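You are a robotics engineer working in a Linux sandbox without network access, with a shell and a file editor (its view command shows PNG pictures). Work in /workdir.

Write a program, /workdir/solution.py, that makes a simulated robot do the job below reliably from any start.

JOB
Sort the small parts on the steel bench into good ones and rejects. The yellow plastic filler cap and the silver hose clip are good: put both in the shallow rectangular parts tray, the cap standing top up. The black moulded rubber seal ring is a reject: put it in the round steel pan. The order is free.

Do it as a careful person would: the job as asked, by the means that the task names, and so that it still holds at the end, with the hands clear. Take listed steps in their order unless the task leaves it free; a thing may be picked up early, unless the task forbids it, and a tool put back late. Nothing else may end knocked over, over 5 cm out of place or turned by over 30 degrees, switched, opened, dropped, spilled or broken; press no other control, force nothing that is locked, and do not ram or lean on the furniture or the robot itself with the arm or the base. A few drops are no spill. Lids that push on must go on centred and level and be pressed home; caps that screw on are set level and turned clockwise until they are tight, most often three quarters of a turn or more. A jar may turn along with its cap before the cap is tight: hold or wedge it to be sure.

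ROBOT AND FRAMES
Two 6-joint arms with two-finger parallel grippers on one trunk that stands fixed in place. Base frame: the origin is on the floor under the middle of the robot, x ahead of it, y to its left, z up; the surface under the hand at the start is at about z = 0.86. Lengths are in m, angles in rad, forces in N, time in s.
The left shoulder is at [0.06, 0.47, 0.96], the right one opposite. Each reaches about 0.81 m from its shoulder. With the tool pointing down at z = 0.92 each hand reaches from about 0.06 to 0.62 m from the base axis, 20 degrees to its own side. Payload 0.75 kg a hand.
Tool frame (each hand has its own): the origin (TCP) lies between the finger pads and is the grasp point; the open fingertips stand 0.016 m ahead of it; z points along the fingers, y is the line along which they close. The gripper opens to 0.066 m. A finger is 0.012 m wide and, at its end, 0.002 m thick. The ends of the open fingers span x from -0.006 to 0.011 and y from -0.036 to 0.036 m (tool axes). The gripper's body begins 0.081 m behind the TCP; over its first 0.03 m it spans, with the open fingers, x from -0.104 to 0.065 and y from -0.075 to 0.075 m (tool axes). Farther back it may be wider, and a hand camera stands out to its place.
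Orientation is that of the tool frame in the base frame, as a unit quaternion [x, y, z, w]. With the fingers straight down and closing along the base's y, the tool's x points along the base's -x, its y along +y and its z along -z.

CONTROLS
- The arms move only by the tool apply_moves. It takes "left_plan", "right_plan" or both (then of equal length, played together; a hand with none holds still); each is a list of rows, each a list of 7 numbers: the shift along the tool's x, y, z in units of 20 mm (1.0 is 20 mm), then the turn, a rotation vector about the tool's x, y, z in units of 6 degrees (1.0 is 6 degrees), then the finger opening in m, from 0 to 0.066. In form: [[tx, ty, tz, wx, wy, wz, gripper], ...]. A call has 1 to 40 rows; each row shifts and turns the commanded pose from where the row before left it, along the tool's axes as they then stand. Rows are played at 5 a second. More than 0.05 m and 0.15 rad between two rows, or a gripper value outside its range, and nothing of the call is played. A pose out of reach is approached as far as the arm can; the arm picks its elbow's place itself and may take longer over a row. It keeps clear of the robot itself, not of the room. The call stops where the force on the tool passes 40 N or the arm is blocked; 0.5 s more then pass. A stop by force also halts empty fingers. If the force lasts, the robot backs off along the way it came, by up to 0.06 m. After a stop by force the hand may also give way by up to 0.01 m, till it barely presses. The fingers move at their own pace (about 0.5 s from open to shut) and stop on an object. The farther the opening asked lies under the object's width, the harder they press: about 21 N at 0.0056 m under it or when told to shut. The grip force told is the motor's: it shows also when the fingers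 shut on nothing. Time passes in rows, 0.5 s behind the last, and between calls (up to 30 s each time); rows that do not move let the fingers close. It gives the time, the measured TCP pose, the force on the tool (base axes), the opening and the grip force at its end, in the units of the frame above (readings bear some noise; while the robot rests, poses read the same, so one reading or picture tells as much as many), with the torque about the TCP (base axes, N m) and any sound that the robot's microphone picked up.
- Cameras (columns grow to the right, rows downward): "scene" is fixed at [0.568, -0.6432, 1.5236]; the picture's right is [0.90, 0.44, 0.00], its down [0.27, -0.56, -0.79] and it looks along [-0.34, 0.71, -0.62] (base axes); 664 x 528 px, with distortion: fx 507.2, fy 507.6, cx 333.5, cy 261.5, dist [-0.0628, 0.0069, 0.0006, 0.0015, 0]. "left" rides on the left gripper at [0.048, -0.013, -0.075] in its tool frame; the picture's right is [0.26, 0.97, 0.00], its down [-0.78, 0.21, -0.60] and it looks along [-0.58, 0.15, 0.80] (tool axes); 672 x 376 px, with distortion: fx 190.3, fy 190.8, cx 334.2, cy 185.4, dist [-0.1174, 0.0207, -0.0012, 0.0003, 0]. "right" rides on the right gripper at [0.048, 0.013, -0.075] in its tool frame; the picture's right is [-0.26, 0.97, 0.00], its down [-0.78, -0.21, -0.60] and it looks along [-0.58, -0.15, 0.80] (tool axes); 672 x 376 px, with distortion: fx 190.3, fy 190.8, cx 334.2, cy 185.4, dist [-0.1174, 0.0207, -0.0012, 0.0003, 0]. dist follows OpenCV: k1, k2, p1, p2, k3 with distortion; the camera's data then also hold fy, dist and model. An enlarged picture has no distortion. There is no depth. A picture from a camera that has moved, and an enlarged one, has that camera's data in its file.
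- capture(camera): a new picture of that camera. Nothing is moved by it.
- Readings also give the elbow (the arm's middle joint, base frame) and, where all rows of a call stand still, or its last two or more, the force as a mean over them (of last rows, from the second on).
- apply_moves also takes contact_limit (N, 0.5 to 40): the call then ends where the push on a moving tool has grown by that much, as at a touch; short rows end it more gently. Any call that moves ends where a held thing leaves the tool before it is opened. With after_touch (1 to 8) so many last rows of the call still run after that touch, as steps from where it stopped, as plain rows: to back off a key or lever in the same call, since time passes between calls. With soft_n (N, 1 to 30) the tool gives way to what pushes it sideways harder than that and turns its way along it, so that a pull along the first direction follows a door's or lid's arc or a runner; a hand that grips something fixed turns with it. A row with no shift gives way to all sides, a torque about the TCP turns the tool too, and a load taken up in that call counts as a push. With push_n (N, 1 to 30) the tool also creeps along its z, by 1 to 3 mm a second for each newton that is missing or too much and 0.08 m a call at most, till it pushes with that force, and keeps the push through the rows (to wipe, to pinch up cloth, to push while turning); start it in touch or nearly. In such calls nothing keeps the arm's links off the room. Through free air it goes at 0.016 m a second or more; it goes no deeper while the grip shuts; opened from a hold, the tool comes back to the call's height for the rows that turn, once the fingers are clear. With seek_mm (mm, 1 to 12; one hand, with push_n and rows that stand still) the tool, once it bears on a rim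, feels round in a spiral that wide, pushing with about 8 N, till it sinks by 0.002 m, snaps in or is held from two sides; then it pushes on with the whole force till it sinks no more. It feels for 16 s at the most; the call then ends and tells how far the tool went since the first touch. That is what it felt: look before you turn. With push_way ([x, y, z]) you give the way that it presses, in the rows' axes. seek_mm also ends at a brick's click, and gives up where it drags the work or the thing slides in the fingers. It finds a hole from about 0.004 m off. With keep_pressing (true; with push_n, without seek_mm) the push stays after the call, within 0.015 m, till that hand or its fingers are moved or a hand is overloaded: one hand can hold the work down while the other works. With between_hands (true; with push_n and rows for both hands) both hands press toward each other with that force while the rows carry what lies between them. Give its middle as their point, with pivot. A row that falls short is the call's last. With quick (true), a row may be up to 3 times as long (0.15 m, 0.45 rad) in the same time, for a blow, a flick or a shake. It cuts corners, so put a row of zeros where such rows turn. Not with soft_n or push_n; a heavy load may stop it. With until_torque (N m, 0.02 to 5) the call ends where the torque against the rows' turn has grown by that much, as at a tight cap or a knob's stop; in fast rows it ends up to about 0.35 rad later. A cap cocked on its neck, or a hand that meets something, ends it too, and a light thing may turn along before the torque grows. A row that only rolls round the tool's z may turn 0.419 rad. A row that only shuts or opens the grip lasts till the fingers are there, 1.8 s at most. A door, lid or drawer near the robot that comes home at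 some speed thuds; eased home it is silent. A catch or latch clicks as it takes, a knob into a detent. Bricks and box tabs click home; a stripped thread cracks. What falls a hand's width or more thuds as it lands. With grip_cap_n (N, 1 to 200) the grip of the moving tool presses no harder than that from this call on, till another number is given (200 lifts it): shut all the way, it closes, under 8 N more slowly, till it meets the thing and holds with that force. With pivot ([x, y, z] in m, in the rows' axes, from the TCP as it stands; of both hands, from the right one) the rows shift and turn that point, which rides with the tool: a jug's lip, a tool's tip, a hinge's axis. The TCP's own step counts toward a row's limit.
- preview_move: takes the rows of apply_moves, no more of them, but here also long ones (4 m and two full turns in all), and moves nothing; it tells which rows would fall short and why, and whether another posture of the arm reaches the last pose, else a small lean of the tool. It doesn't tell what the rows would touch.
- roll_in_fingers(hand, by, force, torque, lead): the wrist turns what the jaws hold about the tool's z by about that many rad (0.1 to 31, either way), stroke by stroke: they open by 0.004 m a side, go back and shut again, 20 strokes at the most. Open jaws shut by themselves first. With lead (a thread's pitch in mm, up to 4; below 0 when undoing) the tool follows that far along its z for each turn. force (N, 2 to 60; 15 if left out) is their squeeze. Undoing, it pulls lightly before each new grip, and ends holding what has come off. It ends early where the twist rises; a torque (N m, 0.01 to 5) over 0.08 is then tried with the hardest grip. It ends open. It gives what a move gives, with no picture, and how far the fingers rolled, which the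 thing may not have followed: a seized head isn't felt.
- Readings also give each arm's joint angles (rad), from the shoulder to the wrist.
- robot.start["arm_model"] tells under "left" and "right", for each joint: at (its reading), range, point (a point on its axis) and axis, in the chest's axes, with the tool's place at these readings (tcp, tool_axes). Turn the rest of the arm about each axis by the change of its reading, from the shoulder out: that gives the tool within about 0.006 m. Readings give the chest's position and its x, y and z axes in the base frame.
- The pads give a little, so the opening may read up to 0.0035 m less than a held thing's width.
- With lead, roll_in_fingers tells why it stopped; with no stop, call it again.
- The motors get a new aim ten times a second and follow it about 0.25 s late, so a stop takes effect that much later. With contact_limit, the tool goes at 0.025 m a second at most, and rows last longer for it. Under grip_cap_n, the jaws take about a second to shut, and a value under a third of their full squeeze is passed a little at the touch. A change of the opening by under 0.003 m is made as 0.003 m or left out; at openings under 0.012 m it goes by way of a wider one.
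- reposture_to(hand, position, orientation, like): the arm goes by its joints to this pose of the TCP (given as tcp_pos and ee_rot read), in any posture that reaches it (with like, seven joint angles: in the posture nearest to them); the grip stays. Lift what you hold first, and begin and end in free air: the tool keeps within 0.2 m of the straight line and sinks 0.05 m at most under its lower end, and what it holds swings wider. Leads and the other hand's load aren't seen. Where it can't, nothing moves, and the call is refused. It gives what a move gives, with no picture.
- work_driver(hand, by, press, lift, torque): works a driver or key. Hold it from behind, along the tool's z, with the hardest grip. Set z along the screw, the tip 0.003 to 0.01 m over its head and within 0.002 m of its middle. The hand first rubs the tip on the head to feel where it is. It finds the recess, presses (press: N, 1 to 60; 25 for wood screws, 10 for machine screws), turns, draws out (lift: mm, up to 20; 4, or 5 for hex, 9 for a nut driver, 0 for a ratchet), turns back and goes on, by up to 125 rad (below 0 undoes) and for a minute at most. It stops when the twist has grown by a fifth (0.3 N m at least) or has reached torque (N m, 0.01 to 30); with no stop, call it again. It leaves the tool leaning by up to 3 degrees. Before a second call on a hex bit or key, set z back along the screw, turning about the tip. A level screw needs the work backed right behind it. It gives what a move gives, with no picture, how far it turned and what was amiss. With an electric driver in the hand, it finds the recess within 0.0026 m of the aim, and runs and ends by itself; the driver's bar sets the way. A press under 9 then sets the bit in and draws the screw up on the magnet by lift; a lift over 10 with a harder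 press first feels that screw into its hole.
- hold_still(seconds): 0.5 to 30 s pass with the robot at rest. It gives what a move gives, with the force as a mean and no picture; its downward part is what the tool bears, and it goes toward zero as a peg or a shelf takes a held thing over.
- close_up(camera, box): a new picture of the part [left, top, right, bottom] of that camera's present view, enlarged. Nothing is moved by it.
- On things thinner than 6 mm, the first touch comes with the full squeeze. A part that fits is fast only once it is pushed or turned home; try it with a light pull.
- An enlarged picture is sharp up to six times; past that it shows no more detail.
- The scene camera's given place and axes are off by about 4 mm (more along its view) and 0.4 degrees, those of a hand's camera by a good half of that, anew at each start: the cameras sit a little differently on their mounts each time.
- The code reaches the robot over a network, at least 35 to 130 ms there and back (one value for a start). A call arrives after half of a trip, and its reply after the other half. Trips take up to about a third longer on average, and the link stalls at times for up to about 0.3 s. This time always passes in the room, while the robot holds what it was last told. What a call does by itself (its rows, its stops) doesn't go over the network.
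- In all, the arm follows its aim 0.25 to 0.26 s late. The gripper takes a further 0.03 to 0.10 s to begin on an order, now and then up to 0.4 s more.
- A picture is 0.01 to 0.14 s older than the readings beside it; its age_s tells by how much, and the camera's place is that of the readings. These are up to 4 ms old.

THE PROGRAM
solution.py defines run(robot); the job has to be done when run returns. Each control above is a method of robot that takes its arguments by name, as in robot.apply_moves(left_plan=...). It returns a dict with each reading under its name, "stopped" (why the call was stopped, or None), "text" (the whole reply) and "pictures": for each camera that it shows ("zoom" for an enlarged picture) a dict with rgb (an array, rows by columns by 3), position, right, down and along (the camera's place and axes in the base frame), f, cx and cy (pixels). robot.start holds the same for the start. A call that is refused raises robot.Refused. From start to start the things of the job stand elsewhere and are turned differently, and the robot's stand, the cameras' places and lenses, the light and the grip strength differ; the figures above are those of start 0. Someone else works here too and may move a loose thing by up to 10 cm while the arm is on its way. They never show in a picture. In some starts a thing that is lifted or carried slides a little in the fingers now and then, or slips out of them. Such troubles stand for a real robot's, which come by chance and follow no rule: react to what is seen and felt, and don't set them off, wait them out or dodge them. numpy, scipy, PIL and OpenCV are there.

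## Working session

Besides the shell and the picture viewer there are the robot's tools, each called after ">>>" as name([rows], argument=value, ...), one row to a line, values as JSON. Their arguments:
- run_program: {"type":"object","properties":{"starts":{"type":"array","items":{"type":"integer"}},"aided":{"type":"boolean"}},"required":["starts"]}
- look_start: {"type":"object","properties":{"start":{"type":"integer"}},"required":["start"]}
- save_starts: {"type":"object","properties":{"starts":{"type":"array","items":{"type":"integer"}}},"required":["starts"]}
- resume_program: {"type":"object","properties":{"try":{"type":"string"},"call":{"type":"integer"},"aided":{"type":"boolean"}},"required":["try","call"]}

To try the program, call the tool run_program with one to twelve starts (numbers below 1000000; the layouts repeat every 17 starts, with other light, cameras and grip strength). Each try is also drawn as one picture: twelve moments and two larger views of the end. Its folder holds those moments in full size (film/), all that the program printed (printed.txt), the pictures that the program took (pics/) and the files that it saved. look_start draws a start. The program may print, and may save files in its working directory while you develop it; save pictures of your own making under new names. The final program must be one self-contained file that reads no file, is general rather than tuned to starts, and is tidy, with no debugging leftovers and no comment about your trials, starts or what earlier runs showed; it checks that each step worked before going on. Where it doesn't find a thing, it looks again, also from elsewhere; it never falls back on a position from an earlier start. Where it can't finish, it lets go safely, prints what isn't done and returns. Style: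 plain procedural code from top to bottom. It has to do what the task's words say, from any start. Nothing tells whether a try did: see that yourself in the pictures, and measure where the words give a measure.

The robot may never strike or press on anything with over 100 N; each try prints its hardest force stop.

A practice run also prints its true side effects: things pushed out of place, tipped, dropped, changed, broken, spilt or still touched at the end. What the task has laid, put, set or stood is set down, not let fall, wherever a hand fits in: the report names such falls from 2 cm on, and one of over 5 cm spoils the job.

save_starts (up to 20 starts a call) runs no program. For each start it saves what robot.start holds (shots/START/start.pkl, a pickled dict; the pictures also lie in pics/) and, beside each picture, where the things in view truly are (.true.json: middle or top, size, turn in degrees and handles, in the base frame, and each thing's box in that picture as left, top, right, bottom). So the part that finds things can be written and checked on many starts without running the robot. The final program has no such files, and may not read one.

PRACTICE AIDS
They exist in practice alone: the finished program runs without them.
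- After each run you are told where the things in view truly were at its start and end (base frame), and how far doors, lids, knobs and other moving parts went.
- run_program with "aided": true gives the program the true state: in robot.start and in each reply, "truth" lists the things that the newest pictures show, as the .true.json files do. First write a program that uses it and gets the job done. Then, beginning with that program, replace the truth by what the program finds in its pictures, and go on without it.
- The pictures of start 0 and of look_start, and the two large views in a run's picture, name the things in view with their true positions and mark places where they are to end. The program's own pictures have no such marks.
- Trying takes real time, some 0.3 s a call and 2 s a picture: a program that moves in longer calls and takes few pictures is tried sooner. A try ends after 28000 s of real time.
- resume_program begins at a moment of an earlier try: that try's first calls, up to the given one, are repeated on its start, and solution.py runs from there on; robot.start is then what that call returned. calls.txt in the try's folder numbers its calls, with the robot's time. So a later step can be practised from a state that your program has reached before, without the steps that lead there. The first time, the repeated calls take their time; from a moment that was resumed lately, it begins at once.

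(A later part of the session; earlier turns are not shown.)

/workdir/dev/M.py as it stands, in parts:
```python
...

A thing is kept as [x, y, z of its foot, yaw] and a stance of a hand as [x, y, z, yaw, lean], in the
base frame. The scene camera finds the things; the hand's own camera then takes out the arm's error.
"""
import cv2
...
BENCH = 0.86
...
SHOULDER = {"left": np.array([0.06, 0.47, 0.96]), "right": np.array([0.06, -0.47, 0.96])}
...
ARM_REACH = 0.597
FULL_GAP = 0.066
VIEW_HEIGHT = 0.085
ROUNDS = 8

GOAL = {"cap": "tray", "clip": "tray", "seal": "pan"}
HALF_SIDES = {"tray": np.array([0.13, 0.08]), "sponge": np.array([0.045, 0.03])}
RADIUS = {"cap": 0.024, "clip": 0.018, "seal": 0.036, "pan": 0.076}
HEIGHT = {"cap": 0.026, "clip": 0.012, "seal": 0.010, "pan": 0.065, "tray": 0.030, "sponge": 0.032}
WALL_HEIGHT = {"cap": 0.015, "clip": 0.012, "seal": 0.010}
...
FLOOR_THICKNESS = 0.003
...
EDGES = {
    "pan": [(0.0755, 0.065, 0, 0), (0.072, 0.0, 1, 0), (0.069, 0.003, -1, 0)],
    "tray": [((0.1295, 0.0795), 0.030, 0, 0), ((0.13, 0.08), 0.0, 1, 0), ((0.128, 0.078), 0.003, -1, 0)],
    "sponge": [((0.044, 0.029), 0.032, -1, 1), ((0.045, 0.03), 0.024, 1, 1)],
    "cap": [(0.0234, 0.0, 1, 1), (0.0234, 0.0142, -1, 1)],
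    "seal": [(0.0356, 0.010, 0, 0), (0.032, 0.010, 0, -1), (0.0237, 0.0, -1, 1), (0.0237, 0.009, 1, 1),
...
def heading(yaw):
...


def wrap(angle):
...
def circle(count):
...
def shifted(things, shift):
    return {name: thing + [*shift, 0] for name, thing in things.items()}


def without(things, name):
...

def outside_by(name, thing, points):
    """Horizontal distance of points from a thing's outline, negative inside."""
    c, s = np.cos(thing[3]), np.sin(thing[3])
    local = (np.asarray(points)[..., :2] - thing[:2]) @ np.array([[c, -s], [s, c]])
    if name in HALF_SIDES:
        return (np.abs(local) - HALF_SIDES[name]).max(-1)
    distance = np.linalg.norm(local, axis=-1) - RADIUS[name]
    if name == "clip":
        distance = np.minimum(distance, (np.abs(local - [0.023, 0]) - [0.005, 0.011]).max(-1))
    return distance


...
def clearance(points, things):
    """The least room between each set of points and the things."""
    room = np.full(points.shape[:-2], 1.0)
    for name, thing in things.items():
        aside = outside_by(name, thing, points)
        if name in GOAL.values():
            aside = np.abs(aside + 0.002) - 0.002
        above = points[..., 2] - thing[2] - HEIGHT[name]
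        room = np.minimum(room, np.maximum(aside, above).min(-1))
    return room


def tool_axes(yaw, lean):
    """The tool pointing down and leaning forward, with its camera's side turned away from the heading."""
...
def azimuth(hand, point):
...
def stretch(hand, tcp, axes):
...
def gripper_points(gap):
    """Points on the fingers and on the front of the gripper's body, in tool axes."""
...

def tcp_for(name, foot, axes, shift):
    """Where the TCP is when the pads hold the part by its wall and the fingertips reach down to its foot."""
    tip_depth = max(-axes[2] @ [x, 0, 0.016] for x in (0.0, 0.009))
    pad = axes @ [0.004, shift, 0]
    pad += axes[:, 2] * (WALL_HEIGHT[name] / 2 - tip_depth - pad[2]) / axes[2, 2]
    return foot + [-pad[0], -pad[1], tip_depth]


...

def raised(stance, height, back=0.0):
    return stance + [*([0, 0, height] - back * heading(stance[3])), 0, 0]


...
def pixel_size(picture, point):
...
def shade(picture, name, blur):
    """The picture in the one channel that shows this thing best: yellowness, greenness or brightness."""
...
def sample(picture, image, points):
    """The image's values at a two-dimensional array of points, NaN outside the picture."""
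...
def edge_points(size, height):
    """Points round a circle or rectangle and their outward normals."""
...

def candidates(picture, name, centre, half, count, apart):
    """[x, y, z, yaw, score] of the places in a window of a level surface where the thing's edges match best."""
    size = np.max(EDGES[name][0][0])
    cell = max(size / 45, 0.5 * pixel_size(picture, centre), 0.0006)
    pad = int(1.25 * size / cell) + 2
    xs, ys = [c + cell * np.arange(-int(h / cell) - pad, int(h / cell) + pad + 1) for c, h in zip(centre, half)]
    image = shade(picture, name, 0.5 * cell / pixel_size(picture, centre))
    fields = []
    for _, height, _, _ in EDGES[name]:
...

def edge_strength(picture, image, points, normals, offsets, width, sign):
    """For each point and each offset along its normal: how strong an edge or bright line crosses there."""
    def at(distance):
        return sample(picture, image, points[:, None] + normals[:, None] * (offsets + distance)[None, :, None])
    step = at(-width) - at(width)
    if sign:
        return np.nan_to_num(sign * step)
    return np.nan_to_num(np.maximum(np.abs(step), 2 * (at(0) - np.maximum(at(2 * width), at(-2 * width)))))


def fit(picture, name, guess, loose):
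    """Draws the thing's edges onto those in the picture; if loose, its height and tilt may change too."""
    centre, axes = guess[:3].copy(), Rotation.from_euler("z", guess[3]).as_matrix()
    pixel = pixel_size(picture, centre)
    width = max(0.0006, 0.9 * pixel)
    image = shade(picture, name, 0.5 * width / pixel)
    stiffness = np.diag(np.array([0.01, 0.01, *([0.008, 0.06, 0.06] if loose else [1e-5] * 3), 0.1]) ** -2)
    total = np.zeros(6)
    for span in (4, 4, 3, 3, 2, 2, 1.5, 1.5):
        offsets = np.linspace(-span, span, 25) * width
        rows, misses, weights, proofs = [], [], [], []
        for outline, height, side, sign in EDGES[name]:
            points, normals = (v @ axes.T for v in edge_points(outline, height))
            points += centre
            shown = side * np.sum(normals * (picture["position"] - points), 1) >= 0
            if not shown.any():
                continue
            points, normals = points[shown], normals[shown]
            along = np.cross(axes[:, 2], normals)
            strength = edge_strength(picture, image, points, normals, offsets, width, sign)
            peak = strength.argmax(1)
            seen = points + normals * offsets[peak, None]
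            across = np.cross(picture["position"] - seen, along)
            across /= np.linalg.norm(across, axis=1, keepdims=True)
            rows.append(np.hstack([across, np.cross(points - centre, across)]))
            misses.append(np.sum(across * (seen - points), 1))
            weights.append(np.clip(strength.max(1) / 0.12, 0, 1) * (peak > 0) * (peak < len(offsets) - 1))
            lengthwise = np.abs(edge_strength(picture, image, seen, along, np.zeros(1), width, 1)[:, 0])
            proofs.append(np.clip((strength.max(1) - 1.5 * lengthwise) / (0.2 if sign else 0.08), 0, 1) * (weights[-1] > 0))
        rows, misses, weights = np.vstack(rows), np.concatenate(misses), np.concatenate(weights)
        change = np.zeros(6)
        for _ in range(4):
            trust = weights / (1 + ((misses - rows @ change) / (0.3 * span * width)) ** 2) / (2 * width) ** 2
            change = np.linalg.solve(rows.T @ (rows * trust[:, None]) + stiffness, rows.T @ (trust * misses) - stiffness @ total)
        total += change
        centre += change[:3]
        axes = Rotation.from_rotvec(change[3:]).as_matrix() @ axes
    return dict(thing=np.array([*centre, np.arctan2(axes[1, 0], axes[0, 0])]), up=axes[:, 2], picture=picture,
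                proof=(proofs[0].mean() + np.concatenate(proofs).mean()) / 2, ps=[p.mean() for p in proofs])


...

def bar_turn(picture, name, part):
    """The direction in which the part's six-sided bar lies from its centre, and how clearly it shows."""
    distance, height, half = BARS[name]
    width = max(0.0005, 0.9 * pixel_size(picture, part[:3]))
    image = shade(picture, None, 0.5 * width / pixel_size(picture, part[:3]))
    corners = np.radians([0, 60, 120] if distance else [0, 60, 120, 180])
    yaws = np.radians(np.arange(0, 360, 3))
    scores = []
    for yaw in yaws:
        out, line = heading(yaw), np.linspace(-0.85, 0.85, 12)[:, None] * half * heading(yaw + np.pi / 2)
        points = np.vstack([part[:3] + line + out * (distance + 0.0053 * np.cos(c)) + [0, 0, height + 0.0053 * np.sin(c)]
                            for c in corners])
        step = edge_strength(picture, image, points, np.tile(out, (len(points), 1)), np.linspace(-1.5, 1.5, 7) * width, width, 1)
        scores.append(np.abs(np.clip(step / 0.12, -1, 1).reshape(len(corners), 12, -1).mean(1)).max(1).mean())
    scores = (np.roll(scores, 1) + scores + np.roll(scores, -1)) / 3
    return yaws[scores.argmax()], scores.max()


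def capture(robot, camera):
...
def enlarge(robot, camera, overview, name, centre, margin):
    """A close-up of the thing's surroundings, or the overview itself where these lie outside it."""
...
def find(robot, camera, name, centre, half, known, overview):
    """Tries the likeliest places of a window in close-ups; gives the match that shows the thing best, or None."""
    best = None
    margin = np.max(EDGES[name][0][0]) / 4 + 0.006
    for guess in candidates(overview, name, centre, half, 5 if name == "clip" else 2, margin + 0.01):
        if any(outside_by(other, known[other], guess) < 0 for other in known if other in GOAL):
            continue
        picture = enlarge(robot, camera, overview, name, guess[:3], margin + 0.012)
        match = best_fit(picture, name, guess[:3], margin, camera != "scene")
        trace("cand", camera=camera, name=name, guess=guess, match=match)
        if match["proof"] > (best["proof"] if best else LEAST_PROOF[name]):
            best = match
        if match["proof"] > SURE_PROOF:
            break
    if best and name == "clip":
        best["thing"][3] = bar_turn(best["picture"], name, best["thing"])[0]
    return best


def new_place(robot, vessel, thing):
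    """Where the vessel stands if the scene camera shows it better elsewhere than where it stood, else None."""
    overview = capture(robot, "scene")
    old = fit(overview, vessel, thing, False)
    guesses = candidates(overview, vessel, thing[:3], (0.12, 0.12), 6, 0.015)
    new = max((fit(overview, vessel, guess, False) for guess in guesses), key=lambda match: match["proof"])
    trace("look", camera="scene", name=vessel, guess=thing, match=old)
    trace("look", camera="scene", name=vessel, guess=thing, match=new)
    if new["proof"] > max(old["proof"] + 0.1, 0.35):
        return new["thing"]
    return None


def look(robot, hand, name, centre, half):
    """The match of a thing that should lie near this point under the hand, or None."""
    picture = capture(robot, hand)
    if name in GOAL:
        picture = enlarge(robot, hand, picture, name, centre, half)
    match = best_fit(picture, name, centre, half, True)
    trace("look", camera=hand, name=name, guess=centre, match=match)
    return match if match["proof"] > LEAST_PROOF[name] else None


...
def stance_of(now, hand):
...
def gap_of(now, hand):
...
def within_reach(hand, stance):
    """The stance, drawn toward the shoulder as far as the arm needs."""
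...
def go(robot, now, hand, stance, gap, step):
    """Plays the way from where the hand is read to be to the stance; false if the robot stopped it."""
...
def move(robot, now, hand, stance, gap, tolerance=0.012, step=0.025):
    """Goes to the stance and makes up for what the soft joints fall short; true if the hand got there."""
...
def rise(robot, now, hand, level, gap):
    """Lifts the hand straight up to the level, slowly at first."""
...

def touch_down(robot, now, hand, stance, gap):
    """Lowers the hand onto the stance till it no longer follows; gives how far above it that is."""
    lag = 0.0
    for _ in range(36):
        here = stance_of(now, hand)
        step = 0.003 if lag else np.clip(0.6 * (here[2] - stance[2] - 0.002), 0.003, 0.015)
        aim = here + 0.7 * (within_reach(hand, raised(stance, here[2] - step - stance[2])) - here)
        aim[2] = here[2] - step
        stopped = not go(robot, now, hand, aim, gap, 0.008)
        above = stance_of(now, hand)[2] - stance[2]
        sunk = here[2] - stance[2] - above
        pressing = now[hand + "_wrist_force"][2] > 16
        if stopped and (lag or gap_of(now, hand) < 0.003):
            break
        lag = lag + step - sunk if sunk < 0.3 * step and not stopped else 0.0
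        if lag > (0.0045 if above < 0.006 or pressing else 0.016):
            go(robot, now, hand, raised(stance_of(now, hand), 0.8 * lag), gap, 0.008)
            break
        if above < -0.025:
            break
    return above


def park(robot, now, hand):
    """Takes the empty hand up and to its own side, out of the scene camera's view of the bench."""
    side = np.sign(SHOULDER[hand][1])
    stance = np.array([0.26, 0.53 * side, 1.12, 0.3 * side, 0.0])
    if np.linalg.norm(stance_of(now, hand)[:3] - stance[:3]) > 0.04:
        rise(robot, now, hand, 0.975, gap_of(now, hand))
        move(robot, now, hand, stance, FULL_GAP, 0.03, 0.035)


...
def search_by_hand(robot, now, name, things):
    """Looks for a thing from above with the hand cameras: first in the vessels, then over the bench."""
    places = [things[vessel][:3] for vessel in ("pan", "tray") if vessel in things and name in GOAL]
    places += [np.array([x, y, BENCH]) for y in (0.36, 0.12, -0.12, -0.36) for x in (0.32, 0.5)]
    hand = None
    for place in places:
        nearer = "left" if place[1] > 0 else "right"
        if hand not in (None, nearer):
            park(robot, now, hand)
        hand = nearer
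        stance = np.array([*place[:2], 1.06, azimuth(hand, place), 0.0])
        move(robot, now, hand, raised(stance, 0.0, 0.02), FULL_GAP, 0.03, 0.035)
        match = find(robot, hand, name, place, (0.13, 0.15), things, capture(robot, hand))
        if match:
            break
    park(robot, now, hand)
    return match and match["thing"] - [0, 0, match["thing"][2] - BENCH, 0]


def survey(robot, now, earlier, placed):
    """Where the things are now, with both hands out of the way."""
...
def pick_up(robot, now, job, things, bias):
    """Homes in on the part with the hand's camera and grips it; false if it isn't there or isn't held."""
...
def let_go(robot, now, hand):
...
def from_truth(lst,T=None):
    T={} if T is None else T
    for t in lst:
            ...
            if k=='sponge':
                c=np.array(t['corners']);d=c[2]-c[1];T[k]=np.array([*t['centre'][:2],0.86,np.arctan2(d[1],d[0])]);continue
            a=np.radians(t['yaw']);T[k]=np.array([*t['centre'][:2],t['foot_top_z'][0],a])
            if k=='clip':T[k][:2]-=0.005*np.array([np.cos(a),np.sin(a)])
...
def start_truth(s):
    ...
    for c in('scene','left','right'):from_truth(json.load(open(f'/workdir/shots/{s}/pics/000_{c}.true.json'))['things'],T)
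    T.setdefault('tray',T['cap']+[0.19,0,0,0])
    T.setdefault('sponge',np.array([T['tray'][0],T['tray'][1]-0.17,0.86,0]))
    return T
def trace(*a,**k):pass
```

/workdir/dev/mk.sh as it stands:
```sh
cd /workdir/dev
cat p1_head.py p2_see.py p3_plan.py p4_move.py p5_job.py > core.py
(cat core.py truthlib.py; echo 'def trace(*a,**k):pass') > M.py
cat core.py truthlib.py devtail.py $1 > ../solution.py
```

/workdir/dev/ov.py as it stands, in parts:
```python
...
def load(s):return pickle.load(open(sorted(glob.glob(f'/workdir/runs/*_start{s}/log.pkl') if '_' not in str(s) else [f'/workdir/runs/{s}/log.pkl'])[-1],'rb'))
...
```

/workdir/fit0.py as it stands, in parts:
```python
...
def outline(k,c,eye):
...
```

```bash
cd /workdir/dev; mkdir -p old1; cp p?_*.py M.py old1/; cp M.py Mold.py
python - <<'E'
import re
def sub(f,a,b,n=1):
    s=open(f).read();assert a in s,(f,a);open(f,'w').write(s.replace(a,b) if n==0 else s.replace(a,b,n))
f='p1_head.py'
sub(f,'''A thing is kept as [x, y, z of its foot, yaw] and a stance of a hand as [x, y, z, yaw, lean], in the
base frame. The scene camera finds the things; the hand's own camera then takes out the arm's error.
''','''A thing is kept as [x, y, z, yaw, tilt] in the base frame: z is the surface under it, and a tilted part's
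axis leans toward its yaw. A stance of a hand is [x, y, z, yaw, lean]. The scene camera finds the things;
the hand's own camera then takes out the arm's error.
''')
sub(f,'ROUNDS = 8','LEAST_LEAN, MOST_LEAN = np.radians([-35, 55])\nROUNDS = 16')
sub(f,'[*shift, 0] for','[*shift, 0, 0] for')
sub(f,'''def outside_by(''','''def lift(name, tilt):
    """How much higher the middle of a tilted part lies than that of a level one."""
    if not tilt:
        return 0.0
    half = WALL_HEIGHT[name] / 2
    return max(RADIUS[name] * np.sin(tilt) + half * abs(np.cos(tilt)), (half - HEIGHT[name]) * np.cos(tilt)) - half


def middle_and_axes(name, thing):
    middle = thing[:3] + [0, 0, WALL_HEIGHT.get(name, 0) / 2 + lift(name, thing[4])]
    return middle, Rotation.from_euler("ZY", thing[3:5]).as_matrix()


def outside_by(''')
sub(f,'thing[2] - HEIGHT[name]\n','thing[2] - HEIGHT[name] - 2 * lift(name, thing[4])\n')
s=open(f).read()
i=s.index('def tcp_for(');j=s.index('def raised(')
s=s[:i]+'''def tcp_for(grip, place, axes):
    """Where the TCP is when the pads hold the part by its wall and the fingertips reach down to the wall's foot."""
    tip_depth = max(-axes[2] @ [x, 0, 0.016] for x in (0.0, 0.009))
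    pad = axes @ [0.004, grip["shift"], 0]
    pad += axes[:, 2] * (WALL_HEIGHT[grip["name"]] / 2 - tip_depth - pad[2]) / axes[2, 2]
    return place + [-pad[0], -pad[1], tip_depth + lift(grip["name"], grip["tilt"])]


def stance_for(grip, place, yaw):
    return np.array([*tcp_for(grip, place[:3], tool_axes(yaw, grip["lean"])), yaw, grip["lean"]])


def at_release(grip):
    """The grip after the hand has swung to take tilt out of the part."""
    return dict(grip, lean=grip["lean"] + grip["swing"], tilt=grip["tilt"] - abs(grip["swing"]))


'''+s[j:]
open(f,'w').write(s)
E
cat > p3_plan.py <<'E'


# ---------------------------------------------------------------- planning

def grips(name, part, yaw):
    """The ways to hold a part at this yaw: shift of its centre along the tool's y, gripped width, cost."""
    if name == "seal":
        return [(0.030, 0.012, 0.0), (-0.030, 0.012, 0.0)]
    if name == "cap" or part[4]:
        return [(0.0, 0.046, 0.0)]
    across = np.sin(part[3] - yaw)
    if abs(across) < 0.5:
        return [(0.0, 0.035, 2 * across ** 2)]
    if abs(across) > 0.97:
        return [(-0.005 * np.sign(across), 0.046, 0.7)]
    return []


def righting(name, part, yaw, lean):
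    """The change of lean that leaves a tilted part nearly level, else on its side, else as it is, and its cost."""
    tilt = part[4]
    if not tilt:
        return 0.0, 0.0
    way = np.copysign(1, -lean if tilt == np.pi else np.cos(yaw - part[3]))
    slant = 12 * (tilt + way * lean) ** 2 if name == "seal" else 0.0
    for left, cost in ((0.2, 0), (0.5, 1), (0.8, 4), (1.58, 15)):
        if left < tilt and LEAST_LEAN <= lean + way * (tilt - left) <= MOST_LEAN:
            return way * (tilt - left), cost + slant
    return 0.0, 40 + slant


def crowding(room, wanted):
    return 3 * np.clip(1 - room / wanted, 0, None) ** 2 + 1e4 * np.clip(0.002 - room, 0, None)


def strain(hand, tcp, axes, rise):
    reach = stretch(hand, tcp + [0, 0, rise], axes)
    return np.where(reach < ARM_REACH, np.clip((reach - 0.55) / 0.035, 0, None) ** 2, np.inf)


def best_grips(name, things, hand, lean):
    """For this hand and lean, the best yaw for each way to hold the part; a tilted one goes by its level diameter."""
    part, others = things[name], without(things, name)
    turns = np.radians(np.arange(-100, 101, 10))
    if 0 < part[4] < np.pi:
        turns = wrap(part[3] - azimuth(hand, part) + np.array([0, np.pi]))
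    best = {}
    for turn in turns[np.abs(turns) < 2]:
        yaw = azimuth(hand, part) + turn
        axes = tool_axes(yaw, lean)
        swing, swing_cost = righting(name, part, yaw, lean)
        for shift, width, cost in grips(name, part, yaw):
            gap = min(width + 0.021, FULL_GAP)
            grip = dict(name=name, hand=hand, yaw=yaw, lean=lean, tilt=part[4], swing=swing, shift=shift, width=width, gap=gap)
            tcp = tcp_for(grip, part[:3], axes)
            room = clearance(tcp + gripper_points(gap) @ axes.T, others)
            cost += swing_cost + 4 * lean ** 2 + 0.25 * turn ** 2 + crowding(room, 0.02) + strain(hand, tcp, axes, 0.06)
            if cost < best.get(shift, {"cost": np.inf})["cost"]:
                best[shift] = dict(grip, cost=cost)
    return list(best.values())


def bench_spots(things):
    """Places that are surely on the bench, as they lie between the things that stand on it."""
    places = [np.array([*thing[:2], BENCH]) for thing in things.values()]
    return np.vstack([np.linspace(a, b, 9) for k, a in enumerate(places) for b in places[:k + 1]])


def spots_in(goal, things, bench):
    """The places on the bench, or a grid of places on the floor of the tray or pan."""
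    if goal == "bench":
        return bench
    centre, yaw = things[goal][:3] + [0, 0, FLOOR_THICKNESS], things[goal][3]
    half = HALF_SIDES[goal] - 0.04 if goal in HALF_SIDES else (0.02, 0.02)
    along, across = np.meshgrid(*[np.arange(-h, h + 0.001, 0.01) for h in half])
    return centre + along.reshape(-1, 1) * heading(yaw) + across.reshape(-1, 1) * heading(yaw + np.pi / 2)


def place_costs(grip, goal, things, bench):
    """For each spot of the goal: the cost of setting the part down there from this grip, and the best yaw."""
    name, hand, held = grip["name"], grip["hand"], at_release(grip)
    spots, others = spots_in(goal, things, bench), without(things, name)
    part_room = clearance(spots[:, None] + circle(16) * (0.028 if name == "clip" else RADIUS[name]), others)
    shape = gripper_points(grip["width"] + 0.012)
    costs, yaws = np.full(len(spots), np.inf), np.zeros(len(spots))
    for turn in np.radians(np.arange(-90, 91, 15)):
        yaw = azimuth(hand, spots.mean(0)) + turn
        axes = tool_axes(yaw, held["lean"])
        tcps = tcp_for(held, spots, axes)
        cost = 0.25 * turn ** 2 + strain(hand, tcps, axes, 0.02)
        able = np.isfinite(cost)
        room = np.minimum(part_room[able], clearance(tcps[able, None] + shape @ axes.T, others))
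        cost[able] += crowding(room - 0.006, 0.022)
        yaws[cost < costs] = yaw
        costs = np.minimum(costs, cost)
    if goal == "bench":
        costs += crowding(part_room, 0.07) + (0 if grip["tilt"] else 300 * spots[:, 1] ** 2)
        for vessel in set(GOAL.values()) & set(things):
            costs[outside_by(vessel, things[vessel], spots) < 0] = np.inf
    return costs, yaws


def plan(name, goal, things, bench, bias, leave_room):
    """The cheapest grip that both takes the part and sets it down in the goal, or None."""
    views = {hand: shifted(things, bias[hand]) for hand in SHOULDER}
    leans = np.linspace(LEAST_LEAN, MOST_LEAN, 19) if things[name][4] else np.radians(np.arange(0, 46, 5))
    options = [grip for hand in SHOULDER for lean in leans for grip in best_grips(name, views[hand], hand, lean)]
    if not options:
        return None
    costs = np.array([grip["cost"] + place_costs(grip, goal, views[grip["hand"]], bench)[0] for grip in options])
    reserve = 0.0
    if leave_room:
        spots = spots_in(goal, things, bench)
        apart = np.linalg.norm(spots[:, None] - spots, axis=-1) > 0.075
        reserve = np.minimum(np.where(apart, costs.min(0), np.inf).min(1), 100)
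    option, spot = np.unravel_index((costs + reserve).argmin(), costs.shape)
    if np.isinf(costs[option, spot]):
        return None
    return dict(options[option], goal=goal, bench=bench, reserve=reserve, total=costs[option, spot])


def next_job(todo, things, bench, bias):
    """The plan for the easiest part; one that is tilted, or that no hand can bring all the way, goes by the bench."""
    jobs = []
    for name in todo:
        if name not in things or GOAL[name] not in things:
            continue
        shared = sum(GOAL[other] == GOAL[name] for other in todo) > 1
        job = None if things[name][4] else plan(name, GOAL[name], things, bench, bias, shared)
        if job is None or job["total"] > 60:
            relay = plan(name, "bench", things, bench, bias, False)
            if relay and (job is None or relay["total"] + 60 < job["total"]):
                job = dict(relay, total=relay["total"] + (0 if things[name][4] else 60))
        if job:
            jobs.append(job)
    return min(jobs, key=lambda job: job["total"], default=None)


def best_place(job, things):
    """The spot in the goal and the hand's stance there, or None where it is out of reach."""
    costs, yaws = place_costs(job, job["goal"], things, job["bench"])
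    index = (costs + job["reserve"]).argmin()
    if np.isinf(costs[index]):
        return None
    spot = spots_in(job["goal"], things, job["bench"])[index]
    return spot, stance_for(at_release(job), spot, yaws[index])


def carry_height(job, start, end, things):
    """How far above the two stances the part and the gripper pass clear of everything between them."""
    ring = circle(12) * (RADIUS[job["name"]] + 0.03)
    widest = dict(job, tilt=min(job["tilt"], np.pi / 2))
    points = []
    for stance in np.linspace(start, end, 40):
        axes = tool_axes(*stance[3:])
        foot = stance[:3] - tcp_for(widest, np.zeros(3), axes)
        points += [foot + ring, stance[:3] + gripper_points(job["width"]) @ axes.T]
    points, others = np.vstack(points), without(things, job["name"])
    for height in np.arange(0.03, 0.13, 0.005):
        if min(clearance(points + [0, 0, height], others), points[:, 2].min() + height - end[2] + 0.02) > 0.024:
            break
    return height
E
python - <<'E'
def sub(f,a,b,n=1):
    s=open(f).read();assert a in s,(f,a);open(f,'w').write(s.replace(a,b) if n==0 else s.replace(a,b,n))
f='/workdir/dev/p2_see.py'
s=open(f).read()
i=s.index('def candidates(');j=s.index('def edge_strength(')
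s=s[:i]+'''def outline(picture, name, middle, axes):
    """For each edge of the thing: the points of it that the camera sees, and their tangents."""
    facing = np.copysign(1, axes[:, 2] @ (picture["position"] - middle))
    edges = []
    for size, height, side, _ in EDGES[name]:
        points, normals = (v @ axes.T for v in edge_points(size, facing * (height - WALL_HEIGHT.get(name, 0) / 2)))
        shown = side * np.sum(normals * (picture["position"] - middle - points), 1) >= 0
        edges.append((middle + points[shown], np.cross(facing * axes[:, 2], normals[shown])))
    return edges


def level_lies(name):
    return [(yaw, 0.0) for yaw in np.radians(np.arange(0, 180, 3 if name in HALF_SIDES else 180))]


def candidates(picture, name, lies, centre, half, count, apart):
    """[x, y, z, yaw, tilt, score] where the thing's edges match best, in a window of a level surface."""
    size = np.max(EDGES[name][0][0])
    cell = max(size / 45, 0.5 * pixel_size(picture, centre), 0.0006)
    ray = (picture["position"] - centre) / (picture["position"] - centre)[2]
    pad = int(size * (1.25 + 2 * np.linalg.norm(ray[:2]) * any(tilt for _, tilt in lies)) / cell) + 2
    xs, ys = [c + cell * np.arange(-int(h / cell) - pad, int(h / cell) + pad + 1) for c, h in zip(centre, half)]
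    image = shade(picture, name, 0.5 * cell / pixel_size(picture, centre))
    levels = [centre + [0, 0, height] for _, height, _, _ in EDGES[name]]
    fields = []
    for level in levels:
        grid = np.stack(np.broadcast_arrays(xs[None], ys[:, None], level[2]), -1)
        gy, gx = np.nan_to_num(np.gradient(sample(picture, image, grid)))
        field = cv2.GaussianBlur(np.dstack([gy * gy - gx * gx, -2 * gx * gy, gx * gx + gy * gy]), (0, 0), 1.0)
        fields.append(field[..., :2] / (field[..., 2:] + 0.025 ** 2))
    best, best_lie = np.full(fields[0].shape[:2], -np.inf), np.zeros(fields[0].shape)
    for lie in lies:
        score = 0
        edges = outline(picture, name, *middle_and_axes(name, np.array([*centre, *lie])))
        for field, level, (points, tangents) in zip(fields, levels, edges):
            points, tangents = (v - v[:, 2:] * ray for v in (points - level, tangents))
            cols, rows = np.clip(np.round(points[:, :2] / cell).astype(int).T + pad, 0, 2 * pad)
            doubled = 2 * np.arctan2(tangents[:, 1], tangents[:, 0])
            for k, weights in enumerate([np.cos(doubled), np.sin(doubled)]):
                kernel = np.zeros((2 * pad + 1, 2 * pad + 1), np.float32)
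                np.add.at(kernel, (rows, cols), weights)
                score = score + cv2.filter2D(field[..., k], -1, kernel)
        best_lie[score > best] = lie
        best = np.maximum(best, score)
    best, best_lie, xs, ys = best[pad:-pad, pad:-pad], best_lie[pad:-pad, pad:-pad], xs[pad:-pad], ys[pad:-pad]
    found = []
    for _ in range(count):
        row, col = np.unravel_index(best.argmax(), best.shape)
        found.append(np.array([xs[col], ys[row], centre[2], *best_lie[row, col], best[row, col]]))
        best[np.hypot(xs[None] - xs[col], ys[:, None] - ys[row]) < apart] = -np.inf
    return found


'''+s[j:]
i=s.index('def fit(');j=s.index('def bar_turn(')
s=s[:i]+'''def fit(picture, name, guess, loose):
    """Draws the thing's edges onto those in the picture; if loose, its height and tilt may change too."""
    middle, axes = middle_and_axes(name, guess)
    pixel = pixel_size(picture, middle)
    width = max(0.0006, 0.9 * pixel)
    image = shade(picture, name, 0.5 * width / pixel)
    play = 0.15 if guess[4] else 0.06
    stiffness = np.diag(np.array([0.01, 0.01, *([0.008, play, play] if loose else [1e-5] * 3), 0.1]) ** -2)
    total = np.zeros(6)
    for span in (4, 4, 3, 3, 2, 2, 1.5, 1.5):
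        offsets = np.linspace(-span, span, 25) * width
        rows, misses, weights, proofs = [], [], [], []
        for (points, along), (*_, sign) in zip(outline(picture, name, middle, axes), EDGES[name]):
            if not len(points):
                continue
            across = np.cross(along, picture["position"] - points)
            across /= np.linalg.norm(across, axis=1, keepdims=True)
            strength = edge_strength(picture, image, points, across, offsets, width, sign)
            peak = strength.argmax(1)
            seen = points + across * offsets[peak, None]
            rows.append(np.hstack([across, np.cross(points - middle, across)]))
            misses.append(offsets[peak])
            weights.append(np.clip(strength.max(1) / 0.12, 0, 1) * (peak > 0) * (peak < len(offsets) - 1))
            lengthwise = np.abs(edge_strength(picture, image, seen, along, np.zeros(1), width, 1)[:, 0])
            proofs.append(np.clip((strength.max(1) - 1.5 * lengthwise) / (0.2 if sign else 0.08), 0, 1) * (weights[-1] > 0))
        rows, misses, weights = np.vstack(rows), np.concatenate(misses), np.concatenate(weights)
        change = np.zeros(6)
        for _ in range(4):
            trust = weights / (1 + ((misses - rows @ change) / (0.3 * span * width)) ** 2) / (2 * width) ** 2
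            change = np.linalg.solve(rows.T @ (rows * trust[:, None]) + stiffness, rows.T @ (trust * misses) - stiffness @ total)
        total += change
        middle += change[:3]
        axes = Rotation.from_rotvec(change[3:]).as_matrix() @ axes
    return dict(thing=thing_from(name, middle, axes), picture=picture, up=axes[:, 2], middle=middle, axes=axes,
                proof=(proofs[0].mean() + np.concatenate(proofs).mean()) / 2)


def thing_from(name, middle, axes):
    """A thing's entry; a slant within the hand camera's own error counts as level."""
    up = axes[:, 2] * (1 if name == "cap" else np.copysign(1, axes[2, 2]))
    if abs(up[2]) > np.cos(0.25) or name not in GOAL:
        yaw, tilt = np.arctan2(axes[1, 0], axes[0, 0]), 0.0 if up[2] > 0 else np.pi
    else:
        yaw, tilt = np.arctan2(up[1], up[0]), np.arccos(up[2])
    return np.array([*middle[:2], middle[2] - WALL_HEIGHT.get(name, 0) / 2 - lift(name, tilt), yaw, tilt])


def best_fit(picture, name, lies, centre, half, loose):
    levels = np.linspace(-0.012, 0.012, 7) if loose else [0.0]
    apart = np.max(EDGES[name][0][0]) / 8
    guesses = [guess for level in levels
               for guess in candidates(picture, name, lies, centre + [0, 0, level], (half, half), 4, apart)]
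    guesses.sort(key=lambda guess: -guess[5])
    return max((fit(picture, name, guess, loose) for guess in guesses[:4]), key=lambda match: match["proof"])


'''+s[j:]
s=s.replace('candidates(overview, name, centre,','candidates(overview, name, level_lies(name), centre,').replace('best_fit(picture, name, guess[:3]','best_fit(picture, name, level_lies(name), guess[:3]').replace('candidates(overview, vessel, thing[:3]','candidates(overview, vessel, level_lies(vessel), thing[:3]').replace('best_fit(picture, name, centre, half, True)','best_fit(picture, name, level_lies(name), centre, half, True)')
open(f,'w').write(s)
f='/workdir/dev/truthlib.py'
sub(f,"np.arctan2(d[1],d[0])])","np.arctan2(d[1],d[0]),0])")
sub(f,"t['foot_top_z'][0],a])","t['foot_top_z'][0],a,0])")
sub(f,"[0.19,0,0,0]","[0.19,0,0,0,0]");sub(f,"0.86,0]))","0.86,0,0]))")
E
sh mk.sh
cat > t_cmp.py <<'E'
import M,Mold,pickle,glob,numpy as np,sys,collections
R=collections.defaultdict(list)
for f in sorted(glob.glob('/workdir/runs/00[78]*/log.pkl'))[int(sys.argv[1])::2]:
    for e in pickle.load(open(f,'rb')):
        if e['tag'] in('cand','look') and e['name'] in e['T']:
            n=e['name'];m=e['match'];pic=m['picture'];loose=e['camera']!='scene'
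            true=np.linalg.norm(m['thing'][:2]-e['T'][n][:2])<0.03
            a=M.fit(pic,n,np.array([*m['thing'][:4],0]),loose);b=Mold.fit(pic,n,m['thing'],loose)
            R[n,'scene' if not loose else 'hand',bool(true)].append((b['proof'],a['proof'],1000*np.linalg.norm(a['thing'][:3]-b['thing'][:3])))
pickle.dump(dict(R),open(f'/tmp/cmp{sys.argv[1]}.pkl','wb'))
E
python t_cmp.py 0 & python t_cmp.py 1; wait
python - <<'E'
import pickle,numpy as np
A,B=[pickle.load(open(f'/tmp/cmp{i}.pkl','rb')) for i in(0,1)]
for k in sorted(set(A)|set(B)):
    v=np.array(A.get(k,[])+B.get(k,[]));q=[0,10,50,90,100]
    print(k,len(v),'old',np.percentile(v[:,0],q).round(2),'new',np.percentile(v[:,1],q).round(2),'d',np.percentile(v[:,2],[50,90,100]).round(1))
E
```

```text
('cap', 'hand', False) 3 old [0.01 0.01 0.01 0.01 0.02] new [0.01 0.01 0.01 0.02 0.02] d [0.3 0.7 0.9]
('cap', 'hand', True) 56 old [0.5  0.82 0.95 0.96 0.97] new [0.62 0.83 0.95 0.97 0.97] d [0.2 0.3 3.4]
('cap', 'scene', False) 29 old [0.03 0.16 0.3  0.33 0.33] new [0.04 0.16 0.3  0.33 0.35] d [0.1 0.3 1. ]
('cap', 'scene', True) 99 old [0.58 0.61 0.94 0.96 0.97] new [0.58 0.64 0.95 0.97 0.97] d [0.  0.1 0.1]
('clip', 'hand', False) 25 old [0.07 0.19 0.35 0.56 0.57] new [0.08 0.24 0.36 0.58 0.61] d [ 1.8  4.1 10.4]
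('clip', 'hand', True) 50 old [0.6  0.82 0.9  0.92 0.95] new [0.61 0.84 0.9  0.92 0.95] d [0.3 0.5 1.1]
('clip', 'scene', False) 108 old [0.13 0.24 0.46 0.77 0.78] new [0.13 0.26 0.48 0.79 0.81] d [0.1 0.2 1.9]
('clip', 'scene', True) 79 old [0.46 0.75 0.9  0.93 0.93] new [0.53 0.74 0.9  0.93 0.94] d [0.  0.1 0.1]
('pan', 'hand', False) 1 old [0.28 0.28 0.28 0.28 0.28] new [0.36 0.36 0.36 0.36 0.36] d [0.6 0.6 0.6]
('pan', 'hand', True) 14 old [0.35 0.37 0.44 0.57 0.62] new [0.38 0.4  0.48 0.56 0.64] d [0.2 0.6 1.5]
('pan', 'scene', False) 99 old [0.12 0.14 0.19 0.24 0.27] new [0.12 0.16 0.22 0.27 0.31] d [0.3 1.7 2.7]
('pan', 'scene', True) 125 old [0.28 0.6  0.74 0.79 0.84] new [0.3  0.62 0.75 0.8  0.86] d [0.1 0.9 2.1]
('seal', 'hand', False) 74 old [0.08 0.11 0.15 0.2  0.29] new [0.08 0.12 0.16 0.21 0.29] d [0.5 2.  3.2]
('seal', 'hand', True) 65 old [0.32 0.36 0.71 0.91 0.96] new [0.33 0.38 0.71 0.92 0.96] d [0.2 0.5 2.8]
('seal', 'scene', False) 113 old [0.05 0.13 0.23 0.29 0.32] new [0.07 0.14 0.25 0.3  0.33] d [0.1 0.5 2.8]
('seal', 'scene', True) 91 old [0.14 0.51 0.61 0.94 0.96] new [0.27 0.51 0.74 0.94 0.97] d [0.  0.  0.2]
('sponge', 'scene', False) 21 old [0.08 0.13 0.16 0.42 0.42] new [0.13 0.14 0.17 0.42 0.42] d [0.1 0.3 1.2]
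('sponge', 'scene', True) 187 old [0.14 0.16 0.42 0.75 0.91] new [0.15 0.17 0.43 0.77 0.91] d [0.1 1.9 4.6]
('tray', 'scene', False) 44 old [0.14 0.17 0.33 0.51 0.66] new [0.15 0.18 0.33 0.5  0.7 ] d [0.2 1.7 3.1]
('tray', 'scene', True) 161 old [0.37 0.59 0.75 0.85 0.94] new [0.34 0.6  0.77 0.89 0.96] d [0.1 0.4 2. ]
```

```bash
cd /workdir/dev
python - <<'E'
def sub(f,a,b,n=1):
    s=open(f).read();assert a in s,(f,a);open(f,'w').write(s.replace(a,b) if n==0 else s.replace(a,b,n))
f='p4_move.py'
s=open(f).read()
i=s.index('def touch_down(');j=s.index('def park(')
s=s[:i]+'''def lower(robot, now, hand, stance, gap, to_touch=True):
    """Lowers the hand till it no longer follows, or else along its fingers to the stance; gives its height over that."""
    slope = 0.0 if to_touch else np.tan(stance[4])
    lag = 0.0
    for _ in range(36):
        here = stance_of(now, hand)
        step = 0.003 if lag else np.clip(0.6 * (here[2] - stance[2] - 0.002), 0.003, 0.015)
        height = here[2] - step - stance[2]
        aim = here + 0.7 * (within_reach(hand, raised(stance, height, slope * height)) - here)
        aim[2] = here[2] - step
        stopped = not go(robot, now, hand, aim, gap, 0.008)
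        above = stance_of(now, hand)[2] - stance[2]
        sunk = here[2] - stance[2] - above
        pressing = now[hand + "_wrist_force"][2] > 16
        if stopped and (lag or gap_of(now, hand) < 0.003):
            break
        lag = lag + step - sunk if sunk < 0.3 * step and not stopped else 0.0
        if lag > (0.0045 if above < 0.006 or pressing else 0.016):
            go(robot, now, hand, raised(stance_of(now, hand), 0.8 * lag), gap, 0.008)
            break
        if above < (-0.025 if to_touch else 0.001):
            break
    return above


'''+s[j:]
open(f,'w').write(s)
sub('p5_job.py','touch_down(','lower(',0)
E
cat > x_odd.py <<'E'

def shots(robot,now,name,spot,tag):
    """pictures of a part from several stances"""
    hand='left' if spot[1]>0.05 else 'right'
    for h in SHOULDER:park(robot,now,h)
    ov=capture(robot,'scene');z=enlarge(robot,'scene',ov,name,spot,0.05)
    trace('shot',what=tag,name=name,camera='scene',spot=spot,pic=z,ov=ov)
    for turn,lean,hh in((0,0,0.12),(1.2,0,0.12),(0,0.5,0.10),(-0.9,0,0.2)):
        st=np.array([*spot[:2],BENCH+hh,azimuth(hand,spot)+turn,lean]);st=raised(st,0,hh*np.tan(lean))
        move(robot,now,hand,st,FULL_GAP,0.015,0.035)
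        ov=capture(robot,hand);z=enlarge(robot,hand,ov,name,spot,0.045)
        trace('shot',what=tag,name=name,camera=hand,spot=spot,pic=z,ov=ov)
    park(robot,now,hand)
def tip_over(robot,now,name,things,bias,a,b,tilt=0.0,z=0.0):
    part=things[name];hand='left' if part[1]>0.05 else 'right'
    opts=[g for g in best_grips(name,shifted(things,bias[hand]),hand,np.radians(a))]
    job=dict(min(opts,key=lambda g:g['cost']),goal='bench',total=0);trace('job',job=job)
    for k in range(3):
        if pick_up(robot,now,job,things,bias):break
        let_go(robot,now,hand)
    else:return None
    here=stance_of(now,hand);spot=things[name][:3]+bias[hand]
    rise(robot,now,hand,here[2]+0.05,0.0)
    return job,spot
def _run(robot):
    now=dict(robot.start);bias={h:np.zeros(3) for h in SHOULDER}
    things=survey(robot,now,{},{});trace('survey',things=things)
    for name,a,b in(('clip',-35,55),('cap',-35,55),('seal',0,55)):
        things=survey(robot,now,things,{}) if name=='clip' else things
        r=tip_over(robot,now,name,things,bias,a,b)
        if not r:print('no pick',name);continue
        job,spot=r;hand=job['hand'];yaw=job['yaw']
        if name=='seal':
            pan=things['pan'][:3]+bias[hand];yaw=azimuth(hand,pan)
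            st=stance_for(job,pan,yaw);move(robot,now,hand,raised(stance_of(now,hand),0.06),0.0);move(robot,now,hand,raised(st,0.10),0.0)
            m=look(robot,hand,'pan',pan,0.04)
            if m:pan=m['thing'][:3]
            held=dict(job,lean=np.radians(35),tilt=np.radians(35));st=stance_for(held,pan+0.052*heading(yaw),yaw)
            st=stance_for(dict(held,lean=np.radians(45),tilt=np.radians(45)),pan+0.047*heading(yaw),yaw)
            move(robot,now,hand,raised(st,0.09),0.0,0.008);print('seal',lower(robot,now,hand,st,0.0))
            let_go(robot,now,hand);spot=things['pan'][:3]+0.045*heading(yaw)
        else:
            held=dict(job,lean=np.radians(b),tilt=np.radians(b-a));st=stance_for(held,spot,yaw)
            move(robot,now,hand,raised(st,0.04),0.0,0.008);print(name,lower(robot,now,hand,st,0.0),stance_of(now,hand),now[hand+'_joint angles'])
            let_go(robot,now,hand);spot=things[name][:3]
        shots(robot,now,name,spot,'odd')
E
sed -i "s/    else:s=' '.join(f\"{a}={round/    elif tag=='shot':s=k['name']+' '+k['camera']\n    else:s=' '.join(f\"{a}={round/" devtail.py
sed -i 's/return match and match\["thing"\] - \[0, 0, match\["thing"\]\[2\] - BENCH, 0\]/return match and match["thing"] - [0, 0, match["thing"][2] - BENCH, 0, 0]/' p5_job.py
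sh mk.sh x_odd.py; python -c "import ast;ast.parse(open('../solution.py').read())"; python - <<'E'
from M import *
for s in range(17):
    T=start_truth(s);print(s,{k:np.round(v[:2],2).tolist() for k,v in T.items()})
E
```

```text
0 {'cap': [0.33, -0.08], 'clip': [0.36, -0.24], 'seal': [0.36, 0.04], 'pan': [0.32, 0.21], 'tray': [0.52, -0.08], 'sponge': [0.52, -0.25]}
1 {'cap': [0.38, 0.02], 'clip': [0.41, -0.14], 'seal': [0.39, 0.11], 'pan': [0.39, 0.3], 'sponge': [0.57, -0.15], 'tray': [0.57, 0.02]}
2 {'cap': [0.38, 0.12], 'clip': [0.39, -0.06], 'seal': [0.33, 0.21], 'pan': [0.41, 0.47], 'tray': [0.57, 0.12], 'sponge': [0.57, -0.05]}
3 {'cap': [0.33, -0.18], 'clip': [0.26, -0.19], 'seal': [0.3, -0.08], 'pan': [0.34, 0.14], 'sponge': [0.52, -0.35], 'tray': [0.52, -0.18]}
4 {'cap': [0.43, -0.03], 'clip': [0.45, -0.16], 'seal': [0.4, 0.07], 'pan': [0.45, 0.28], 'tray': [0.62, -0.03], 'sponge': [0.62, -0.2]}
5 {'cap': [0.38, 0.07], 'clip': [0.36, -0.07], 'seal': [0.33, 0.2], 'pan': [0.43, 0.48], 'tray': [0.57, 0.07], 'sponge': [0.57, -0.1]}
6 {'cap': [0.33, -0.18], 'clip': [0.39, -0.32], 'seal': [0.35, -0.07], 'pan': [0.34, 0.21], 'tray': [0.52, -0.18], 'sponge': [0.52, -0.35]}
7 {'cap': [0.43, -0.03], 'clip': [0.46, -0.19], 'seal': [0.43, 0.08], 'pan': [0.46, 0.28], 'tray': [0.62, -0.03], 'sponge': [0.62, -0.2]}
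8 {'cap': [0.43, -0.08], 'clip': [0.35, -0.12], 'seal': [0.4, 0.02], 'pan': [0.45, 0.23], 'tray': [0.62, -0.08], 'sponge': [0.62, -0.25]}
9 {'cap': [0.33, -0.08], 'clip': [0.4, -0.27], 'seal': [0.35, 0.05], 'pan': [0.4, 0.28], 'tray': [0.52, -0.08], 'sponge': [0.52, -0.25]}
10 {'cap': [0.38, 0.07], 'clip': [0.42, -0.07], 'seal': [0.43, 0.16], 'pan': [0.43, 0.46], 'tray': [0.57, 0.07], 'sponge': [0.57, -0.1]}
11 {'cap': [0.33, -0.08], 'clip': [0.3, -0.19], 'seal': [0.34, 0.04], 'pan': [0.37, 0.33], 'tray': [0.52, -0.08], 'sponge': [0.52, -0.25]}
12 {'cap': [0.33, -0.08], 'clip': [0.26, -0.13], 'seal': [0.31, 0.01], 'pan': [0.31, 0.16], 'tray': [0.52, -0.08], 'sponge': [0.52, -0.25]}
13 {'cap': [0.33, 0.07], 'clip': [0.4, 0.09], 'seal': [0.29, 0.18], 'pan': [0.35, 0.35], 'tray': [0.52, 0.07], 'sponge': [0.52, -0.1]}
14 {'cap': [0.33, 0.07], 'clip': [0.39, -0.08], 'seal': [0.36, 0.19], 'pan': [0.36, 0.46], 'tray': [0.52, 0.07], 'sponge': [0.52, -0.1]}
15 {'cap': [0.33, -0.18], 'clip': [0.4, -0.16], 'seal': [0.31, -0.09], 'pan': [0.34, 0.23], 'tray': [0.52, -0.18], 'sponge': [0.52, -0.35]}
16 {'cap': [0.33, -0.08], 'clip': [0.35, -0.24], 'seal': [0.35, 0.02], 'pan': [0.34, 0.29], 'sponge': [0.52, -0.25], 'tray': [0.52, -0.08]}
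```

>>> run_program(starts=[16,9,14], aided=true)

```text
start 16: the program ran to its end; ended at 168 s after 144 calls; force stops 0; side effects: clip s17 tipped; picture: runs/010_start16/film.png
truly, at the start (base frame, m): oil filler cap middle [0.33, -0.08, 0.873], turned -90.0 degrees; parts tray top [0.52, -0.08, 0.863], turned -90.0 degrees; 36 mm hose clip middle [0.352, -0.238, 0.866], turned 27.0 degrees; 72 mm oil seal middle [0.346, 0.016, 0.865], turned -27.0 degrees; drip pan middle [0.339, 0.286, 0.893], turned -35.0 degrees; sponge middle [0.52, -0.25, 0.876]; parts tray middle [0.52, -0.08, 0.875], turned -90.0 degrees; combination spanner middle [0.53, 0.259, 0.864], turned -96.0 degrees; fitting bench bushes drawer middle [0.342, 0.01, 0.721], slid to 0.0 (shut 0.0, open 0.288)
truly, at the end (base frame, m): oil filler cap middle [0.282, -0.064, 0.873], turned -90.0 degrees; parts tray top [0.52, -0.08, 0.863], turned -90.0 degrees; 36 mm hose clip middle [0.334, -0.247, 0.881], turned 28.0 degrees; 72 mm oil seal middle [0.303, 0.213, 0.893], turned -124.0 degrees; drip pan middle [0.343, 0.292, 0.893], turned -35.0 degrees; 62 mm ball bearing middle [0.59, 0.4, 0.869], turned -90.0 degrees
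truly, parts that move: fitting bench bushes drawer slides from 0 (shut) to 288 (open) mm: 0 at the start, 0 to 0 on the way, 0 at the end; fitting bench sockets drawer slides from 0 (shut) to 288 (open) mm: 0 at the start, 0 to 0 on the way, 0 at the end; fitting bench springs drawer slides from 0 (shut) to 288 (open) mm: 0 at the start, 0 to 0 on the way, 0 at the end; valve spring retainer slides from 0 (shut) to 18 (open) mm: -0 at the start, -0 to -0 on the way, -0 at the end
clip -0.0037953240372765595 [ 0.3418    -0.2519     0.8892     0.4907267  0.96853  ] [0.803, -0.044, 0.0, 2.663, -2.569, 0.49, 2.8]
no pick cap
seal 0.04557724650237582

start 9: the program ran to its end; ended at 177 s after 144 calls; force stops 0; side effects: head cap tipped; picture: runs/010_start9/film.png
truly, at the start (base frame, m): oil filler cap middle [0.33, -0.08, 0.873], turned -90.0 degrees; parts tray top [0.52, -0.08, 0.863], turned -90.0 degrees; 36 mm hose clip middle [0.4, -0.271, 0.866], turned -158.0 degrees; 72 mm oil seal middle [0.35, 0.049, 0.865], turned 36.0 degrees; drip pan middle [0.4, 0.277, 0.893], turned -7.0 degrees; parts tray middle [0.52, -0.08, 0.875], turned -90.0 degrees; sponge middle [0.52, -0.25, 0.876]; combination spanner middle [0.53, 0.259, 0.864], turned -96.0 degrees; fitting bench bushes drawer middle [0.342, 0.01, 0.721], slid to 0.0 (shut 0.0, open 0.288)
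truly, at the end (base frame, m): oil filler cap middle [0.31, -0.106, 0.883], turned 129.0 degrees; parts tray top [0.52, -0.08, 0.863], turned -90.0 degrees; 36 mm hose clip middle [0.367, -0.217, 0.866], turned -170.0 degrees; 72 mm oil seal middle [0.436, 0.23, 0.869], turned 37.0 degrees; drip pan middle [0.41, 0.247, 0.893], turned -32.0 degrees; 62 mm ball bearing middle [0.59, 0.4, 0.869], turned -90.0 degrees
truly, parts that move: fitting bench bushes drawer slides from 0 (shut) to 288 (open) mm: 0 at the start, 0 to 0 on the way, 0 at the end; fitting bench sockets drawer slides from 0 (shut) to 288 (open) mm: 0 at the start, 0 to 0 on the way, 0 at the end; fitting bench springs drawer slides from 0 (shut) to 288 (open) mm: 0 at the start, 0 to 0 on the way, 0 at the end; valve spring retainer slides from 0 (shut) to 18 (open) mm: -0 at the start, -0 to -0 on the way, -0 at the end; spring tester ram slides from 0 (shut) to 36 (open) mm: -0 at the start, -0 to -0 on the way, -0 at the end
no pick clip
cap 0.016339574226833964 [ 0.3325     -0.1005      0.9057      2.19024035  0.97535162] [0.567, 0.497, 0.0, 1.707, 1.045, 1.269, -2.14]
seal 0.00458277546340613

start 14: the program ran to its end; ended at 198 s after 163 calls; force stops 0; side effects: clip s17 tipped; picture: runs/010_start14/film.png
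truly, at the start (base frame, m): oil filler cap middle [0.33, 0.07, 0.873], turned -90.0 degrees; parts tray top [0.52, 0.07, 0.863], turned -90.0 degrees; 36 mm hose clip middle [0.388, -0.087, 0.866], turned -111.0 degrees; 72 mm oil seal middle [0.355, 0.193, 0.865], turned 81.0 degrees; drip pan middle [0.359, 0.459, 0.893], turned 155.0 degrees; combination spanner middle [0.53, 0.409, 0.864], turned -96.0 degrees; parts tray middle [0.52, 0.07, 0.875], turned -90.0 degrees; wrench socket middle [0.65, 0.33, 0.879], turned -90.0 degrees; fitting bench bushes drawer middle [0.342, 0.16, 0.721], slid to 0.0 (shut 0.0, open 0.288); 62 mm ball bearing middle [0.59, 0.55, 0.869], turned -90.0 degrees; valve spring retainer middle [0.69, 0.44, 0.899], slid to -0.0 (shut 0.0, open 0.018); valve spring middle [0.69, 0.44, 0.874], turned -90.0 degrees; valve spring retainer middle [0.69, 0.51, 0.899], slid to -0.0 (shut 0.0, open 0.018)
truly, at the end (base frame, m): oil filler cap middle [0.33, 0.07, 0.873], turned -90.0 degrees; parts tray top [0.52, 0.07, 0.863], turned -90.0 degrees; 36 mm hose clip middle [0.382, -0.09, 0.877], turned -122.0 degrees; 72 mm oil seal middle [0.391, 0.459, 0.883], turned 130.0 degrees; drip pan middle [0.356, 0.459, 0.893], turned 150.0 degrees; combination spanner middle [0.53, 0.409, 0.864], turned -96.0 degrees; 62 mm ball bearing middle [0.59, 0.55, 0.869], turned -90.0 degrees
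truly, parts that move: fitting bench bushes drawer slides from 0 (shut) to 288 (open) mm: 0 at the start, 0 to 0 on the way, 0 at the end; valve spring retainer slides from 0 (shut) to 18 (open) mm: -0 at the start, -0 to -0 on the way, -0 at the end; fitting bench springs drawer slides from 0 (shut) to 288 (open) mm: 0 at the start, 0 to 0 on the way, 0 at the end
clip -0.0014020916925449045 [ 0.3939     -0.0896      0.8836      2.60597315  0.96187477] [0.56, 0.927, 0.0, 0.963, 0.831, 1.751, -2.108]
no pick cap
seal 0.01321332831951827
```

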